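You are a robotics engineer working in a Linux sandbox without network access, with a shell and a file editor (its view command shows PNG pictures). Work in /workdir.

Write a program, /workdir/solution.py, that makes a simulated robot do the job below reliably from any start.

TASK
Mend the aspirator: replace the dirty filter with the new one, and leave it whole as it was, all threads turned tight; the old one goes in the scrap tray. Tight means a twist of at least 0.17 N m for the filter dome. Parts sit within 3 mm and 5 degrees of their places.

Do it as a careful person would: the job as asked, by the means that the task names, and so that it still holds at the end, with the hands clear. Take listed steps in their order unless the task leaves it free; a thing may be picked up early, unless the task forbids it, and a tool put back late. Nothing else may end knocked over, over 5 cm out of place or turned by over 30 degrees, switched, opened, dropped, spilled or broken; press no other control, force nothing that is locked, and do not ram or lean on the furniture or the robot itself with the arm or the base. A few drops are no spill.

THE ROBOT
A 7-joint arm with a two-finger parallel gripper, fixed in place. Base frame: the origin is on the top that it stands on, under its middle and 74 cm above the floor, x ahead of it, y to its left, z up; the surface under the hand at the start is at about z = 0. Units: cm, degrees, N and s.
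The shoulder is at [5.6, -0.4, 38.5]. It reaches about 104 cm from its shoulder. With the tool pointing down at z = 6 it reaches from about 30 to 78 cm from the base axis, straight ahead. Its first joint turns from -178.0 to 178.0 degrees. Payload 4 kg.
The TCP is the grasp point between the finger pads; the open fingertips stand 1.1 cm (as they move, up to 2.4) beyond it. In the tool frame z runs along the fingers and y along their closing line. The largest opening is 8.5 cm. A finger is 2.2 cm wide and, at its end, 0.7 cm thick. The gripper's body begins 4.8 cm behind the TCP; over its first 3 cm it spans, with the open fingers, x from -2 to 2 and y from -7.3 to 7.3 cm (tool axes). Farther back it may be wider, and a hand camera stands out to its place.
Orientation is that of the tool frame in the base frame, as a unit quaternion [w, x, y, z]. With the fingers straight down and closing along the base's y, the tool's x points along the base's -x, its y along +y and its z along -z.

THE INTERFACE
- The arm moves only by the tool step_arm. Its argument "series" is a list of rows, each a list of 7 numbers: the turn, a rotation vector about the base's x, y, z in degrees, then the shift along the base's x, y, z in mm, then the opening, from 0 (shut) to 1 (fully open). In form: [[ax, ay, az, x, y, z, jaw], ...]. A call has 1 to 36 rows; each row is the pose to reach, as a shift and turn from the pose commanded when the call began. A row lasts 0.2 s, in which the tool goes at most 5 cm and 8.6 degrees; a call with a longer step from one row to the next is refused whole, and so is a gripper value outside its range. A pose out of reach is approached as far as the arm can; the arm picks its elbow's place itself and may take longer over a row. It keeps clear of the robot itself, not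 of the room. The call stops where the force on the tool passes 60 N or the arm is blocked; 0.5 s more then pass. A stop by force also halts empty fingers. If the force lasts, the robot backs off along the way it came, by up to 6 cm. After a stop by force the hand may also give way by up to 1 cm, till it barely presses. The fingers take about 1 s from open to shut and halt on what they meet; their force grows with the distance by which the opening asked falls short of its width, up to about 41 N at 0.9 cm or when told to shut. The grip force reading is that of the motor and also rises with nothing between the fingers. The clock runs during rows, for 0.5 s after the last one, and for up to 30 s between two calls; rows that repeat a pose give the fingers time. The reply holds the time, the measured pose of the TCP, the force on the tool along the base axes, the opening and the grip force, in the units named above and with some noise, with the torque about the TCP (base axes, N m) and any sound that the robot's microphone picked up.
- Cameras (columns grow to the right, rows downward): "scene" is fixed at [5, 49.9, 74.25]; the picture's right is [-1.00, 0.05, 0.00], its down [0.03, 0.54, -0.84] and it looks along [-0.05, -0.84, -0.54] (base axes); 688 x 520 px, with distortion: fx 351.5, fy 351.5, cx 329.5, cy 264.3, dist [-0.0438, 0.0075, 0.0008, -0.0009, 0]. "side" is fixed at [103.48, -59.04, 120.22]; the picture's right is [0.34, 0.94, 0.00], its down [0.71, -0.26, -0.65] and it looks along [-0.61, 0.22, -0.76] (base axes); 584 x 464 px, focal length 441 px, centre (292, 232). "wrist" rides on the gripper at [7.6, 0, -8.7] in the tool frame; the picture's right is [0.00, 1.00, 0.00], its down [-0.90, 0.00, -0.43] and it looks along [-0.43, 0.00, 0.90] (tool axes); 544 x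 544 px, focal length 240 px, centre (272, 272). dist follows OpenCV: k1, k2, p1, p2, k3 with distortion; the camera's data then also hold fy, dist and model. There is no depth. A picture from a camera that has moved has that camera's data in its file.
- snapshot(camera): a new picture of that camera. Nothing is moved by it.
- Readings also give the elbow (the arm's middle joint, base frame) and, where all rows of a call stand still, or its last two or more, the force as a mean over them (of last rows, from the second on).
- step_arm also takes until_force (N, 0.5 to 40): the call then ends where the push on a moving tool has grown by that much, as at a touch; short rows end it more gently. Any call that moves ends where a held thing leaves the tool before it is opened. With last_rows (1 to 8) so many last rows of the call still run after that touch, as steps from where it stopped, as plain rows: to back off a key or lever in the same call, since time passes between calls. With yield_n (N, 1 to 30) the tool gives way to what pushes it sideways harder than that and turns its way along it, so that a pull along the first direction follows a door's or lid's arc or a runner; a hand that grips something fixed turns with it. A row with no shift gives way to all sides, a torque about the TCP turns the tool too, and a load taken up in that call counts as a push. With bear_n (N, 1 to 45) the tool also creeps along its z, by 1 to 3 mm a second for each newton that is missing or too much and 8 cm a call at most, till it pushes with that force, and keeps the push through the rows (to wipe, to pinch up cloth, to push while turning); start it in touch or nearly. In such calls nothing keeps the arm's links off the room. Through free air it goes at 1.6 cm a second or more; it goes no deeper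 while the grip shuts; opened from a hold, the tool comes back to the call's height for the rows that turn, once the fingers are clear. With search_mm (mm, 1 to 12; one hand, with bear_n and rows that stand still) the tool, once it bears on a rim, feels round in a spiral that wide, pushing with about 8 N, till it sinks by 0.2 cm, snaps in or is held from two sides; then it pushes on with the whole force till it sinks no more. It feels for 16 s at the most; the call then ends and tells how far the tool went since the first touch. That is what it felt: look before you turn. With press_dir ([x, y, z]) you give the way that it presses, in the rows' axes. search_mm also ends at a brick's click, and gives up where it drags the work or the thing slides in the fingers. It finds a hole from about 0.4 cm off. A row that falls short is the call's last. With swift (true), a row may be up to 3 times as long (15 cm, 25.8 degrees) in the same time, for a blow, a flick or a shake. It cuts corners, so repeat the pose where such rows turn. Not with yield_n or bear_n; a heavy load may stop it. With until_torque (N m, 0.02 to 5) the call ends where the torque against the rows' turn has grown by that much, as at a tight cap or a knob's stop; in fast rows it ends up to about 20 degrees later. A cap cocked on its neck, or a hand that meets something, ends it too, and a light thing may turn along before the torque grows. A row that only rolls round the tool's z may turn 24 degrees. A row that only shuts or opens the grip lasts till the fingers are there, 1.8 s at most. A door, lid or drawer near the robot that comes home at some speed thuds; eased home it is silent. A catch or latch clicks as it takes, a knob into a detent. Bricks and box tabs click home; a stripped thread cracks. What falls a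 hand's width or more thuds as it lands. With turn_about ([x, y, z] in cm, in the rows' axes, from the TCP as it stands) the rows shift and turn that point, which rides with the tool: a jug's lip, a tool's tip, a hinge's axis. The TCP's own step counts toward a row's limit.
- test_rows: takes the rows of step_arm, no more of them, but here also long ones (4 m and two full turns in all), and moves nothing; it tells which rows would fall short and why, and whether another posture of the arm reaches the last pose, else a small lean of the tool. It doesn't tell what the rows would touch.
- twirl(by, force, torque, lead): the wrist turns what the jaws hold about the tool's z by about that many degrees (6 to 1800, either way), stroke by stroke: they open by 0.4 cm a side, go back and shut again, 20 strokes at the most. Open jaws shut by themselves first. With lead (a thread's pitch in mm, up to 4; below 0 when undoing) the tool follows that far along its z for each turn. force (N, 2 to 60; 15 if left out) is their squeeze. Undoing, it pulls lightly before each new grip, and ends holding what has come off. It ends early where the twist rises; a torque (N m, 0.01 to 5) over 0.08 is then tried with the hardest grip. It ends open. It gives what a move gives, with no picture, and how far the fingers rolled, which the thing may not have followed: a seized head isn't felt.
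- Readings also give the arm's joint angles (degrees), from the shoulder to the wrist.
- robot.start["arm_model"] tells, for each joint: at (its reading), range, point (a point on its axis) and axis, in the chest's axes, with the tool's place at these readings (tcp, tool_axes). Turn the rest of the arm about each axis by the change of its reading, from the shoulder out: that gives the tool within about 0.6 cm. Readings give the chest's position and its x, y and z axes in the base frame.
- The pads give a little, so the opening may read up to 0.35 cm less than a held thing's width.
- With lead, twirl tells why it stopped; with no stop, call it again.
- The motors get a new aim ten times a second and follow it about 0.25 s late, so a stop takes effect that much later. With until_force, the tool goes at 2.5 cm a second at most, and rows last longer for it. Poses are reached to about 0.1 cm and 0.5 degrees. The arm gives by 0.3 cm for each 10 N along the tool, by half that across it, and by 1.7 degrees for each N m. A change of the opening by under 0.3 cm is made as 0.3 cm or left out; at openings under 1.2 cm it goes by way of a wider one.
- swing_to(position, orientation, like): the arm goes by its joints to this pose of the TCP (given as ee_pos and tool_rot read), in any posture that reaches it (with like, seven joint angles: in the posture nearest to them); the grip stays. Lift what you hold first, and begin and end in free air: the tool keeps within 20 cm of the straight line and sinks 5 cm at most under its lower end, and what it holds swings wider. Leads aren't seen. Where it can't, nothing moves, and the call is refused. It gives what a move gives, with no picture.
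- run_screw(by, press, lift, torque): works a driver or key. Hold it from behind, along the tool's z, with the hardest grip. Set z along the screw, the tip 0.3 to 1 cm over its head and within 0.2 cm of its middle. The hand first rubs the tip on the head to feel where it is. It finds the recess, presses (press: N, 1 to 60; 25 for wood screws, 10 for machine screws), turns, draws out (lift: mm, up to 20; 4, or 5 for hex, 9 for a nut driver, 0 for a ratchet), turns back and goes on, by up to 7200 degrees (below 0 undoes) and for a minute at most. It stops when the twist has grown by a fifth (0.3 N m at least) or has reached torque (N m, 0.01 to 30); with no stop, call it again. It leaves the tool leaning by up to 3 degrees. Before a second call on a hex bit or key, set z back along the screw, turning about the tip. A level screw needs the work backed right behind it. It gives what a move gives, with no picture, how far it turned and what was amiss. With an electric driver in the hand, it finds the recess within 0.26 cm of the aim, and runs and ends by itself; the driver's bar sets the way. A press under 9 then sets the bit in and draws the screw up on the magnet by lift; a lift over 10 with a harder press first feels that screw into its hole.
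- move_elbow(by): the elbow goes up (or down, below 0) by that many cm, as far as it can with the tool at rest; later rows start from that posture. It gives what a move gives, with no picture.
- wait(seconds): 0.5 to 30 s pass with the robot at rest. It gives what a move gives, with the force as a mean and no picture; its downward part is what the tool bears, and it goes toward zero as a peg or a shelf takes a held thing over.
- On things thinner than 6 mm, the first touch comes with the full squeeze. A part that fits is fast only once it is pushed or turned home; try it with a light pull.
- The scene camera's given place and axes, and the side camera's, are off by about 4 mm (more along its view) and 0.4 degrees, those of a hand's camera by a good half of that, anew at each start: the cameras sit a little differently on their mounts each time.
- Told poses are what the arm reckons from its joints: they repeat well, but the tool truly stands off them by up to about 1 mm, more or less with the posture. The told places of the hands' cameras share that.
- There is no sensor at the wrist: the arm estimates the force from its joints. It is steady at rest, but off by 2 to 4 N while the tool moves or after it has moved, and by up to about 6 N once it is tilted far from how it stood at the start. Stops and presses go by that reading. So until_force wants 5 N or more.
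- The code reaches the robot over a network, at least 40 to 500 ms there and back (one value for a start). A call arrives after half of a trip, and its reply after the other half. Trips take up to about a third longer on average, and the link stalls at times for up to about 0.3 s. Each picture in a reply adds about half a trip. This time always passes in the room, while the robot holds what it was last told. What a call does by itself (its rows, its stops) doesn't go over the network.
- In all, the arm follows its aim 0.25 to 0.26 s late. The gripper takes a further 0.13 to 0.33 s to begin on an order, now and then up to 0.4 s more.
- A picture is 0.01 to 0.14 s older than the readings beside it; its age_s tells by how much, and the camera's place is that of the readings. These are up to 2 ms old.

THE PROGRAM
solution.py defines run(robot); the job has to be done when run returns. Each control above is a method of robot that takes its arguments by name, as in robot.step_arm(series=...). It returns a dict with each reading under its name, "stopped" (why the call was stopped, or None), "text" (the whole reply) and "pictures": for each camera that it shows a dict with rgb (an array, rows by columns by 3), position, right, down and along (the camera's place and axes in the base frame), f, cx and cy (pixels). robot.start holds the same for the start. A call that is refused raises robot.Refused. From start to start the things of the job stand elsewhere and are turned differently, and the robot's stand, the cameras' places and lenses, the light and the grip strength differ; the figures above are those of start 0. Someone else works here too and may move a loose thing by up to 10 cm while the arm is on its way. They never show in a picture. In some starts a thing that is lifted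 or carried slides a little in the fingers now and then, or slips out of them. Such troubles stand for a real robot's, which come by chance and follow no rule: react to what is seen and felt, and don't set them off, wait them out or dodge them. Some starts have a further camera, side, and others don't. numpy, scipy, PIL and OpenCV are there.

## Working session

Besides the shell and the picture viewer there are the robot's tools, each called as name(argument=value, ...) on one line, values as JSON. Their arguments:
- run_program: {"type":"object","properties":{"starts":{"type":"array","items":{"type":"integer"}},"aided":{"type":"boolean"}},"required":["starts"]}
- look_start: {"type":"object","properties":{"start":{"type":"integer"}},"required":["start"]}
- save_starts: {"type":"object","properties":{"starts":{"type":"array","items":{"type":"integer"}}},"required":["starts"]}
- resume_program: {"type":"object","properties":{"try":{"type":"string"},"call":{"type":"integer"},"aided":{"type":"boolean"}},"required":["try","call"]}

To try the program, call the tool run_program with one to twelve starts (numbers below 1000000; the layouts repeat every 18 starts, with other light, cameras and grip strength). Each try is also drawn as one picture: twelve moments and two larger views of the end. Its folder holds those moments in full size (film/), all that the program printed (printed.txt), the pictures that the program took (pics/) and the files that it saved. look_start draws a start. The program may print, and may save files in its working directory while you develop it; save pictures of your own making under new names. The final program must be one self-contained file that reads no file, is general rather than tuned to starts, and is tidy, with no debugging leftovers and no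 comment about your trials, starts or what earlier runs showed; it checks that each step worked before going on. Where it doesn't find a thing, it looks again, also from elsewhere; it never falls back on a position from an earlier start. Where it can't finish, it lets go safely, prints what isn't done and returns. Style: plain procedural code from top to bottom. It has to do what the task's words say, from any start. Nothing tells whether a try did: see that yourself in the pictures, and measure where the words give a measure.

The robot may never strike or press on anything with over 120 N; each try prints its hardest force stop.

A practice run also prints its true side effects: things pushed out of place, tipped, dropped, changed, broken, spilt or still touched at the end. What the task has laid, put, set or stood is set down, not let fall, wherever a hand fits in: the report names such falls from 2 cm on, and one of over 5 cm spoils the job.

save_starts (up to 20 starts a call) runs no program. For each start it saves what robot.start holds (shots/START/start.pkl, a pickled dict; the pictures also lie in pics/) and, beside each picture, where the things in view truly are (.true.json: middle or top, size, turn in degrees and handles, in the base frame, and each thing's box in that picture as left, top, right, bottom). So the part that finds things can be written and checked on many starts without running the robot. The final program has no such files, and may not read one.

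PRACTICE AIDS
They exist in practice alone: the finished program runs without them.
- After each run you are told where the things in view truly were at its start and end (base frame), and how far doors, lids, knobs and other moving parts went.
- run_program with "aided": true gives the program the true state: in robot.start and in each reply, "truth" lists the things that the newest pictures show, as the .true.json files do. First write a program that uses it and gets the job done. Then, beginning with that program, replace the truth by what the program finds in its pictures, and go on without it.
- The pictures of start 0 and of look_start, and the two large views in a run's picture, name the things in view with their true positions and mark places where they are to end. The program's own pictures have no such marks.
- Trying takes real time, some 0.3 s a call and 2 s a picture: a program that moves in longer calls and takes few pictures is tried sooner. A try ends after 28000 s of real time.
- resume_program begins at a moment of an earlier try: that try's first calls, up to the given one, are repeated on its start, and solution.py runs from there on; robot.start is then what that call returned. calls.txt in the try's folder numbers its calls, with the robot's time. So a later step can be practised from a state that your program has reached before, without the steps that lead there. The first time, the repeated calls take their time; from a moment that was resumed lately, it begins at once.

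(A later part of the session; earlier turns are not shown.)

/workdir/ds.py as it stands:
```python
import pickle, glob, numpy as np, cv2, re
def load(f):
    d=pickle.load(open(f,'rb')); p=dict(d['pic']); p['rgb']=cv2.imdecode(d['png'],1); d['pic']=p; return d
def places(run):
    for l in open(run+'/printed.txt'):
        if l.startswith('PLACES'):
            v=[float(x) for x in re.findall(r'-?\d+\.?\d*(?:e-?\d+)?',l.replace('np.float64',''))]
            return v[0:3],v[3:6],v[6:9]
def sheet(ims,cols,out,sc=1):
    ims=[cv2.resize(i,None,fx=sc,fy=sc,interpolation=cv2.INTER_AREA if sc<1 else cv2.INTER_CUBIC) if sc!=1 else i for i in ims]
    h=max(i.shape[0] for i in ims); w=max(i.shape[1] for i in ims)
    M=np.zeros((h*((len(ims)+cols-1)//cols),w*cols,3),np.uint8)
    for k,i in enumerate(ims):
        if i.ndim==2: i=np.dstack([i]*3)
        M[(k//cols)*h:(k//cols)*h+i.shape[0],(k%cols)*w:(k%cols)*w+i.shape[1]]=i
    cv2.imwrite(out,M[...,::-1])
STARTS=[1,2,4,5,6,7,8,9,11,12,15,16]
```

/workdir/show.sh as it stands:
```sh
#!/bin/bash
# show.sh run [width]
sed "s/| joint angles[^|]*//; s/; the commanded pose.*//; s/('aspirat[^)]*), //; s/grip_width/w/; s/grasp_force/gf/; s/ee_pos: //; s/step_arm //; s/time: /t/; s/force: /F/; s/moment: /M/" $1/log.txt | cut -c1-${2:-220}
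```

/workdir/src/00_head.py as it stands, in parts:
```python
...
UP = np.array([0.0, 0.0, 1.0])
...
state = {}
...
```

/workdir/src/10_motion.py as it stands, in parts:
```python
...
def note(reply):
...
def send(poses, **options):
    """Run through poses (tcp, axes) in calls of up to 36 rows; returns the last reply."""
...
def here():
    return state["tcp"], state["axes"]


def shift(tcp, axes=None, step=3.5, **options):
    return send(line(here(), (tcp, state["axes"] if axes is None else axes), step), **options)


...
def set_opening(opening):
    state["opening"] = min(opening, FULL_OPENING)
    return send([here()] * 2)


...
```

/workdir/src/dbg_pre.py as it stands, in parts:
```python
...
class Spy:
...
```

View /workdir/a.png

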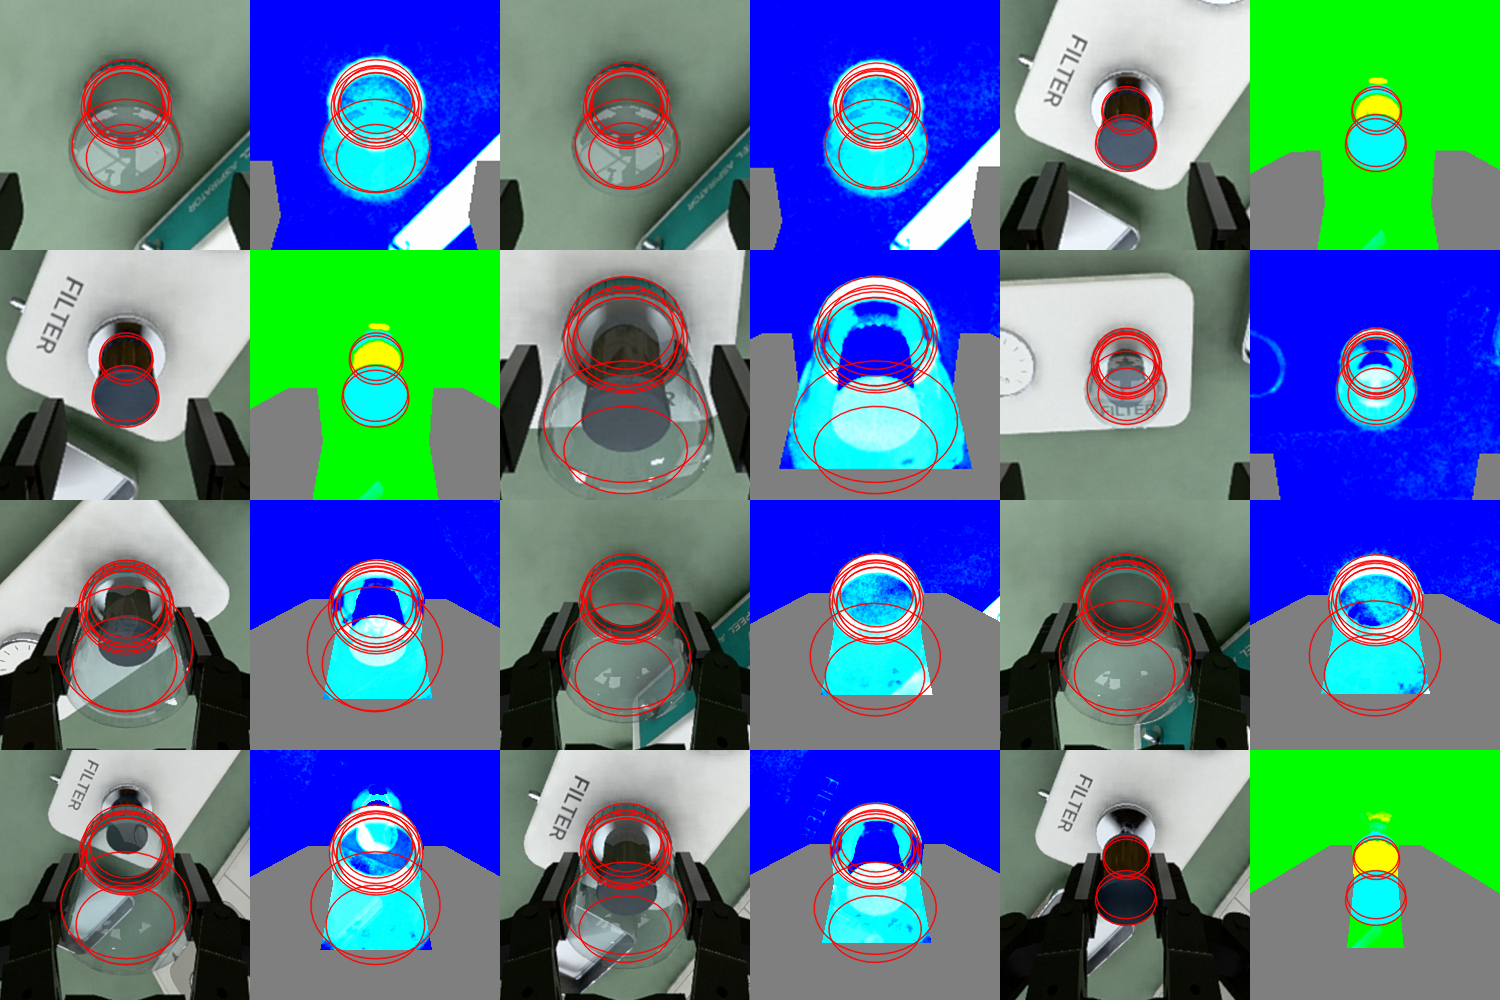

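```bash
cd /workdir && sed -n '/^88 /,/^93 /p; /^26 /,/^36 /p; /^14 /,/^16 /p' runs/012_start1/log.txt | grep -v SNAP | sed 's/| joint angles[^|]*//; s/| moment[^|]*//' | cut -c1-330
```

```text
14 step_arm shift<lower_to_touch 34 {'until_force': 5.0} time: 99.3 | ee_pos: [68.15, -1.29, 4.32] | force: [-1.1, -1.8, 2.1] | grip_width: 5.13 | grasp_force: 36.9 | stopped in row 19: the force on the tool changed by as much as was asked; the commanded pose now lies on the row's line, as far along as the tool got
15 step_arm set_opening<let_go 2  time: 101.1 | ee_pos: [68.15, -1.29, 4.31] | force: [-0.9, -1.9, 1.5] | mean force: [-0.96, -1.85, 1.62] | grip_width: 7.65 | grasp_force: 0.1 
16 step_arm shift 2  time: 102.4 | ee_pos: [68.12, -1.3, 10.31] | force: [0.7, -1.9, 1.2] | grip_width: 7.65 | grasp_force: 0.1 
27 step_arm shift 3  time: 120.7 | ee_pos: [56.5, -8.79, 12.61] | force: [-1.5, -1.1, 0.4] | grip_width: 2.79 | grasp_force: 36.6 
28 step_arm shift 1  time: 121.9 | ee_pos: [56.54, -8.8, 12.78] | force: [-1.1, -1.1, -0.7] | grip_width: 2.79 | grasp_force: 36.3 
29 step_arm settle 2  time: 123.2 | ee_pos: [56.45, -8.84, 12.64] | force: [0.7, -1.5, 1.5] | grip_width: 2.79 | grasp_force: 36.8 
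30 step_arm settle 2  time: 124.5 | ee_pos: [56.51, -8.79, 12.76] | force: [0.0, -1.6, 0.5] | grip_width: 2.79 | grasp_force: 35.9 
31 step_arm settle 2  time: 125.9 | ee_pos: [56.51, -8.83, 12.67] | force: [0.3, -1.7, -0.2] | grip_width: 2.79 | grasp_force: 36.0 
32 step_arm shift<lower_to_touch 17 {'until_force': 5} time: 130.2 | ee_pos: [56.49, -8.82, 10.89] | force: [-1.2, -1.2, 2.5] | grip_width: 2.79 | grasp_force: 36.8 | stopped in row 17: the force on the tool changed by as much as was asked; the commanded pose now lies on the row's line, as far along as the tool got
   touch (0, 0) [-0.01 -0.02  1.79]
33 step_arm shift 7  time: 132.5 | ee_pos: [56.52, -8.8, 12.69] | force: [-1.0, -1.5, -0.4] | grip_width: 2.79 | grasp_force: 37.0 
34 step_arm shift 1  time: 133.6 | ee_pos: [56.64, -8.73, 12.67] | force: [-0.4, -1.9, 1.2] | grip_width: 2.79 | grasp_force: 36.9 
35 step_arm settle 2  time: 135.0 | ee_pos: [56.62, -8.89, 12.75] | force: [-1.3, -0.6, 0.6] | grip_width: 2.79 | grasp_force: 36.9 
36 step_arm settle 2  time: 136.3 | ee_pos: [56.57, -8.8, 12.71] | force: [-1.0, -2.1, 0.3] | grip_width: 2.79 | grasp_force: 36.9 
88 step_arm  8 {'bear_n': 45} time: 224.5 | ee_pos: [56.42, -8.78, 10.77] | force: [-15.7, -0.3, 44.4] | mean force: [-15.52, -0.3, 43.78] | grip_width: 2.75 | grasp_force: 36.5 
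   bear 45 [-0.08  0.02  1.67]
90 step_arm set_opening 2  time: 227.2 | ee_pos: [56.42, -8.78, 10.76] | force: [-0.3, -1.6, 0.8] | mean force: [-0.53, -1.62, 1.26] | grip_width: 4.62 | grasp_force: 0.1 
92 step_arm shift 2  time: 229.2 | ee_pos: [56.37, -8.8, 14.59] | force: [-0.1, -2.8, -1.8] | grip_width: 4.62 | grasp_force: 0.1 
```

```bash
cd /workdir && cat > src/exp_f.py <<'EOF'

def truth_now():
    state['robot'].snapshot(camera='wrist')

def run(robot):
    robot = Spy(robot)
    state.update(robot=robot, held=None, parts={}, opening=6.4)
    note(robot.wait(seconds=0.5))
    def turn(deg, n, **kw):
        r = note(robot.step_arm(series=[[0, 0, -deg * (k + 1) / n, 0, 0, 0, state['opening'] / 8.5] for k in range(n)], **kw))
        note(robot.wait(seconds=0.5)); truth_now()
    turn(-40, 6)
    for tq in (0.2, 0.3, 0.4, 0.55):
        set_opening(4.0); note(robot.wait(seconds=0.5))
        turn(8, 16, until_torque=tq)
        set_opening(6.4)
    set_opening(4.0)
    send([here()] * 5, bear_n=20)
    turn(8, 16, until_torque=0.5, bear_n=20)
    turn(8, 16, until_torque=0.3, bear_n=20)
    send([here()] * 8, bear_n=2)
    set_opening(7.6)
    shift(state['tcp'] + 6 * UP)
EOF
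cat src/00_head.py src/10_motion.py src/dbg_pre.py src/exp_f.py > solution.py
```

```text
(no output)
```

resume_program(try="runs/012_start1", call=145, aided=true)

```text
start 1: the program ran to its end; ended at 429 s after 39 calls; force stops 0; side effects: none; picture: runs/013_start1/film.png
truly, at the start (base frame, cm): aspirator middle [60.7, -11.2, 4.2], turned 143.0 degrees; new filter middle [70.5, -24.6, 2.3], turned -147.0 degrees; filter dome middle [56.5, -8.8, 9.1], turned 143.0 degrees; dirty filter middle [56.5, -8.8, 9.1], turned 143.0 degrees; scrap tray top [41.9, 0.1, 0.4], turned 133.0 degrees; scrap tray middle [41.9, 0.1, 1.4], turned 133.0 degrees
truly, at the end (base frame, cm): aspirator middle [60.7, -11.2, 4.2], turned 141.0 degrees; new filter middle [70.5, -24.6, 2.3], turned -147.0 degrees; filter dome middle [56.6, -8.6, 9.1], turned -39.0 degrees; dirty filter middle [56.6, -8.6, 9.1], turned 140.0 degrees; scrap tray top [41.9, 0.1, 0.4], turned 133.0 degrees; scrap tray middle [41.9, 0.1, 1.4], turned 133.0 degrees; filter leaflet middle [38.8, -26.6, 13.3], turned 148.0 degrees; filter board middle [69.4, -28.1, 0.5], turned 139.0 degrees
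```

```bash
cd /workdir && ./show.sh runs/013_start1 300 | sed 's/| mean F[^|]*//' ; python - <<'EOF'
from ds import *
for f in sorted(glob.glob('runs/013_start1/snap*')):
    print([(t['name'][:9],t['centre'],t['yaw']) for t in load(f)['truth'] if t['name'] in('aspirator','filter dome')])
EOF
```

```text
1 wait  0 {'seconds': 0.5} t371.8 | [56.47, -8.71, 10.33] | F[-0.1, -2.1, -0.5] | mean force: [-0.04, -2.23, -0.52] | M[0.25, -0.18, 0.03] | w: 6.39 | gf: 0.1 
2 turn 6  t373.9 | [56.57, -8.73, 10.36] | F[-0.6, -0.4, 0.1] | M[0.01, -0.29, -0.03] | w: 6.39 | gf: 0.0 
3 wait turn 0 {'seconds': 0.5} t375.3 | [56.54, -8.74, 10.36] | F[-0.6, -0.4, 0.2] | mean force: [-0.57, -0.44, 0.15] | M[0.03, -0.31, -0.03] | w: 6.39 | gf: 0.0 
4 SNAP 1 truth_now<turn [('new fil', [70.5, -24.6, 2.3], -147.0, 90), ('filter ', [56.6, -8.6, 9.1], -36.0, 0), ('dirty f', [56.6, -8.6, 9.1], 140.0, 0)]
5 set_opening 2  t377.8 | [56.61, -8.74, 10.4] | F[0.1, -2.2, 1.4] | mean force: [-0.56, -1.31, 0.72] | M[0.27, -0.55, -0.01] | w: 5.2 | gf: 36.2 
6 wait  0 {'seconds': 0.5} t379.2 | [56.6, -8.74, 10.4] | F[0.5, -2.0, 1.5] | mean force: [0.32, -1.98, 1.45] | M[0.26, -0.55, -0.01] | w: 5.2 | gf: 37.0 
7 turn 16 {'until_torque': 0.2} t380.7 | [56.6, -8.74, 10.4] | F[0.4, -1.3, 0.8] | M[0.18, -0.39, -0.19] | w: 5.2 | gf: 37.1 | stopped in row 3: the torque grew by the amount asked
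8 wait turn 0 {'seconds': 0.5} t382.1 | [56.61, -8.74, 10.4] | F[-0.6, -1.1, 0.7] | mean force: [-0.41, -1.21, 0.75] | M[0.16, -0.38, -0.17] | w: 5.2 | gf: 36.6 
9 SNAP 2 truth_now<turn [('new fil', [70.5, -24.6, 2.3], -147.0, 90), ('filter ', [56.6, -8.6, 9.1], -37.0, 0), ('dirty f', [56.6, -8.6, 9.1], 140.0, 0)]
10 set_opening 2  t384.6 | [56.61, -8.74, 10.39] | F[-1.2, -1.3, 0.4] | mean force: [-1.2, -1.27, 0.51] | M[0.17, -0.38, -0.02] | w: 6.39 | gf: 0.0 
11 set_opening 2  t386.6 | [56.61, -8.74, 10.41] | F[-1.4, -1.2, 1.0] | mean force: [-1.37, -1.23, 0.78] | M[0.16, -0.38, 0.0] | w: 5.2 | gf: 36.7 
12 wait  0 {'seconds': 0.5} t388.0 | [56.61, -8.74, 10.41] | F[-1.3, -1.2, 0.9] | mean force: [-1.33, -1.24, 1.03] | M[0.14, -0.37, -0.02] | w: 5.2 | gf: 36.4 
13 turn 16 {'until_torque': 0.3} t389.7 | [56.61, -8.74, 10.41] | F[-0.5, 2.0, 0.2] | M[-0.28, -0.28, -0.11] | w: 5.2 | gf: 37.1 | stopped in row 4: the torque grew by the amount asked
14 wait turn 0 {'seconds': 0.5} t391.1 | [56.61, -8.74, 10.41] | F[-0.5, 1.9, 0.2] | mean force: [-0.53, 1.92, 0.1] | M[-0.28, -0.25, -0.11] | w: 5.2 | gf: 36.7 
15 SNAP 3 truth_now<turn [('new fil', [70.5, -24.6, 2.3], -147.0, 90), ('filter ', [56.6, -8.6, 9.1], -37.0, 0), ('dirty f', [56.6, -8.6, 9.1], 140.0, 0)]
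16 set_opening 2  t393.4 | [56.61, -8.74, 10.41] | F[-0.5, 1.9, -0.1] | mean force: [-0.54, 1.82, 0.05] | M[-0.31, -0.26, -0.01] | w: 6.39 | gf: 0.0 
17 set_opening 2  t395.4 | [56.6, -8.73, 10.43] | F[-0.7, 1.9, 0.5] | mean force: [-0.61, 1.88, 0.3] | M[-0.29, -0.28, -0.01] | w: 5.2 | gf: 36.1 
18 wait  0 {'seconds': 0.5} t396.8 | [56.6, -8.73, 10.43] | F[-0.8, 1.8, 0.5] | mean force: [-0.61, 1.87, 0.55] | M[-0.3, -0.28, -0.01] | w: 5.2 | gf: 36.8 
19 turn 16 {'until_torque': 0.4} t399.9 | [56.59, -8.73, 10.42] | F[0.1, -0.6, -0.8] | M[0.1, -0.15, 0.07] | w: 5.2 | gf: 37.1 | stopped in row 6: the torque grew by the amount asked
20 wait turn 0 {'seconds': 0.5} t401.3 | [56.59, -8.73, 10.42] | F[0.2, -0.4, -0.9] | mean force: [0.18, -0.43, -0.77] | M[0.07, -0.14, 0.08] | w: 5.2 | gf: 36.7 
21 SNAP 4 truth_now<turn [('new fil', [70.5, -24.6, 2.3], -147.0, 90), ('filter ', [56.6, -8.6, 9.1], -39.0, 0), ('dirty f', [56.6, -8.6, 9.1], 140.0, 0)]
22 set_opening 2  t403.6 | [56.59, -8.73, 10.42] | F[0.4, -0.5, -0.6] | mean force: [0.27, -0.44, -0.8] | M[0.05, -0.13, 0.03] | w: 6.39 | gf: 0.0 
23 set_opening 2  t405.6 | [56.59, -8.73, 10.44] | F[0.2, -0.3, -0.4] | mean force: [0.25, -0.43, -0.57] | M[0.04, -0.15, 0.04] | w: 5.2 | gf: 36.5 
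24 wait  0 {'seconds': 0.5} t406.9 | [56.59, -8.73, 10.44] | F[0.2, -0.4, -0.2] | mean force: [0.21, -0.41, -0.3] | M[0.05, -0.13, 0.06] | w: 5.2 | gf: 37.0 
25 turn 16 {'until_torque': 0.55} t408.6 | [56.59, -8.73, 10.44] | F[0.0, -0.5, -0.4] | M[0.08, -0.15, 0.09] | w: 5.2 | gf: 37.0 | stopped in row 4: the torque grew by the amount asked
26 wait turn 0 {'seconds': 0.5} t410.0 | [56.59, -8.73, 10.44] | F[-0.1, -0.4, -0.5] | mean force: [0.0, -0.46, -0.42] | M[0.08, -0.19, 0.08] | w: 5.2 | gf: 36.8 
27 SNAP 5 truth_now<turn [('new fil', [70.5, -24.6, 2.3], -147.0, 90), ('filter ', [56.6, -8.6, 9.1], -39.0, 0), ('dirty f', [56.6, -8.6, 9.1], 140.0, 0)]
28 set_opening 2  t412.3 | [56.59, -8.73, 10.44] | F[0.0, -0.5, -0.4] | mean force: [0.07, -0.43, -0.46] | M[0.08, -0.2, 0.04] | w: 6.39 | gf: 0.0 
29 set_opening 2  t414.2 | [56.59, -8.73, 10.46] | F[-0.1, -0.5, 0.1] | mean force: [0.01, -0.44, -0.23] | M[0.08, -0.15, 0.04] | w: 5.2 | gf: 36.9 
30  5 {'bear_n': 20} t416.2 | [56.6, -8.73, 10.45] | F[-7.4, 0.9, 20.9] | mean force: [-6.24, 0.64, 17.56] | M[0.07, 0.04, 0.06] | w: 5.2 | gf: 36.8 
31 turn 16 {'until_torque': 0.5, 'bear_n': 20} t417.6 | [56.59, -8.73, 10.46] | F[0.3, -0.5, -0.6] | M[0.04, -0.14, 0.09] | w: 5.2 | gf: 36.2 | stopped in row 3: the torque grew by the amount asked
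32 wait turn 0 {'seconds': 0.5} t419.1 | [56.59, -8.73, 10.46] | F[-0.1, -0.4, -0.5] | mean force: [-0.06, -0.47, -0.4] | M[0.04, -0.15, 0.06] | w: 5.2 | gf: 36.5 
33 SNAP 6 truth_now<turn [('new fil', [70.5, -24.6, 2.3], -147.0, 90), ('filter ', [56.6, -8.6, 9.1], -39.0, 0), ('dirty f', [56.6, -8.6, 9.1], 140.0, 0)]
34 turn 16 {'until_torque': 0.3, 'bear_n': 20} t421.2 | [56.59, -8.73, 10.46] | F[0.2, -0.3, -0.4] | M[0.02, -0.07, 0.08] | w: 5.2 | gf: 37.0 | stopped in row 3: the torque grew by the amount asked
35 wait turn 0 {'seconds': 0.5} t422.6 | [56.59, -8.73, 10.46] | F[0.2, -0.3, -0.2] | mean force: [0.12, -0.34, -0.26] | M[0.04, -0.09, 0.09] | w: 5.2 | gf: 36.3 
36 SNAP 7 truth_now<turn [('new fil', [70.5, -24.6, 2.3], -147.0, 90), ('filter ', [56.6, -8.6, 9.1], -39.0, 0), ('dirty f', [56.6, -8.6, 9.1], 140.0, 0)]
37  8 {'bear_n': 2} t425.7 | [56.59, -8.73, 10.46] | F[-0.4, -0.3, 2.0] | mean force: [-0.53, -0.2, 2.15] | M[0.07, -0.07, 0.07] | w: 5.2 | gf: 36.7 
38 set_opening 2  t427.6 | [56.61, -8.74, 10.36] | F[0.7, -0.5, -1.0] | mean force: [0.4, -0.4, -0.35] | M[0.06, -0.03, 0.06] | w: 7.62 | gf: 0.0 
39 shift 2  t428.8 | [56.51, -8.69, 16.4] | F[-0.6, -0.5, -1.0] | M[0.06, -0.22, -0.05] | w: 7.62 | gf: 0.0 
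[('aspirator', [60.7, -11.2, 4.2], 141.0), ('filter do', [56.6, -8.6, 9.1], -36.0)]
[('aspirator', [60.7, -11.2, 4.2], 141.0), ('filter do', [56.6, -8.6, 9.1], -37.0)]
[('aspirator', [60.7, -11.2, 4.2], 141.0), ('filter do', [56.6, -8.6, 9.1], -37.0)]
[('aspirator', [60.7, -11.2, 4.2], 141.0), ('filter do', [56.6, -8.6, 9.1], -39.0)]
[('aspirator', [60.7, -11.2, 4.2], 141.0), ('filter do', [56.6, -8.6, 9.1], -39.0)]
[('aspirator', [60.7, -11.2, 4.2], 141.0), ('filter do', [56.6, -8.6, 9.1], -39.0)]
[('aspirator', [60.7, -11.2, 4.2], 141.0), ('filter do', [56.6, -8.6, 9.1], -39.0)]
```

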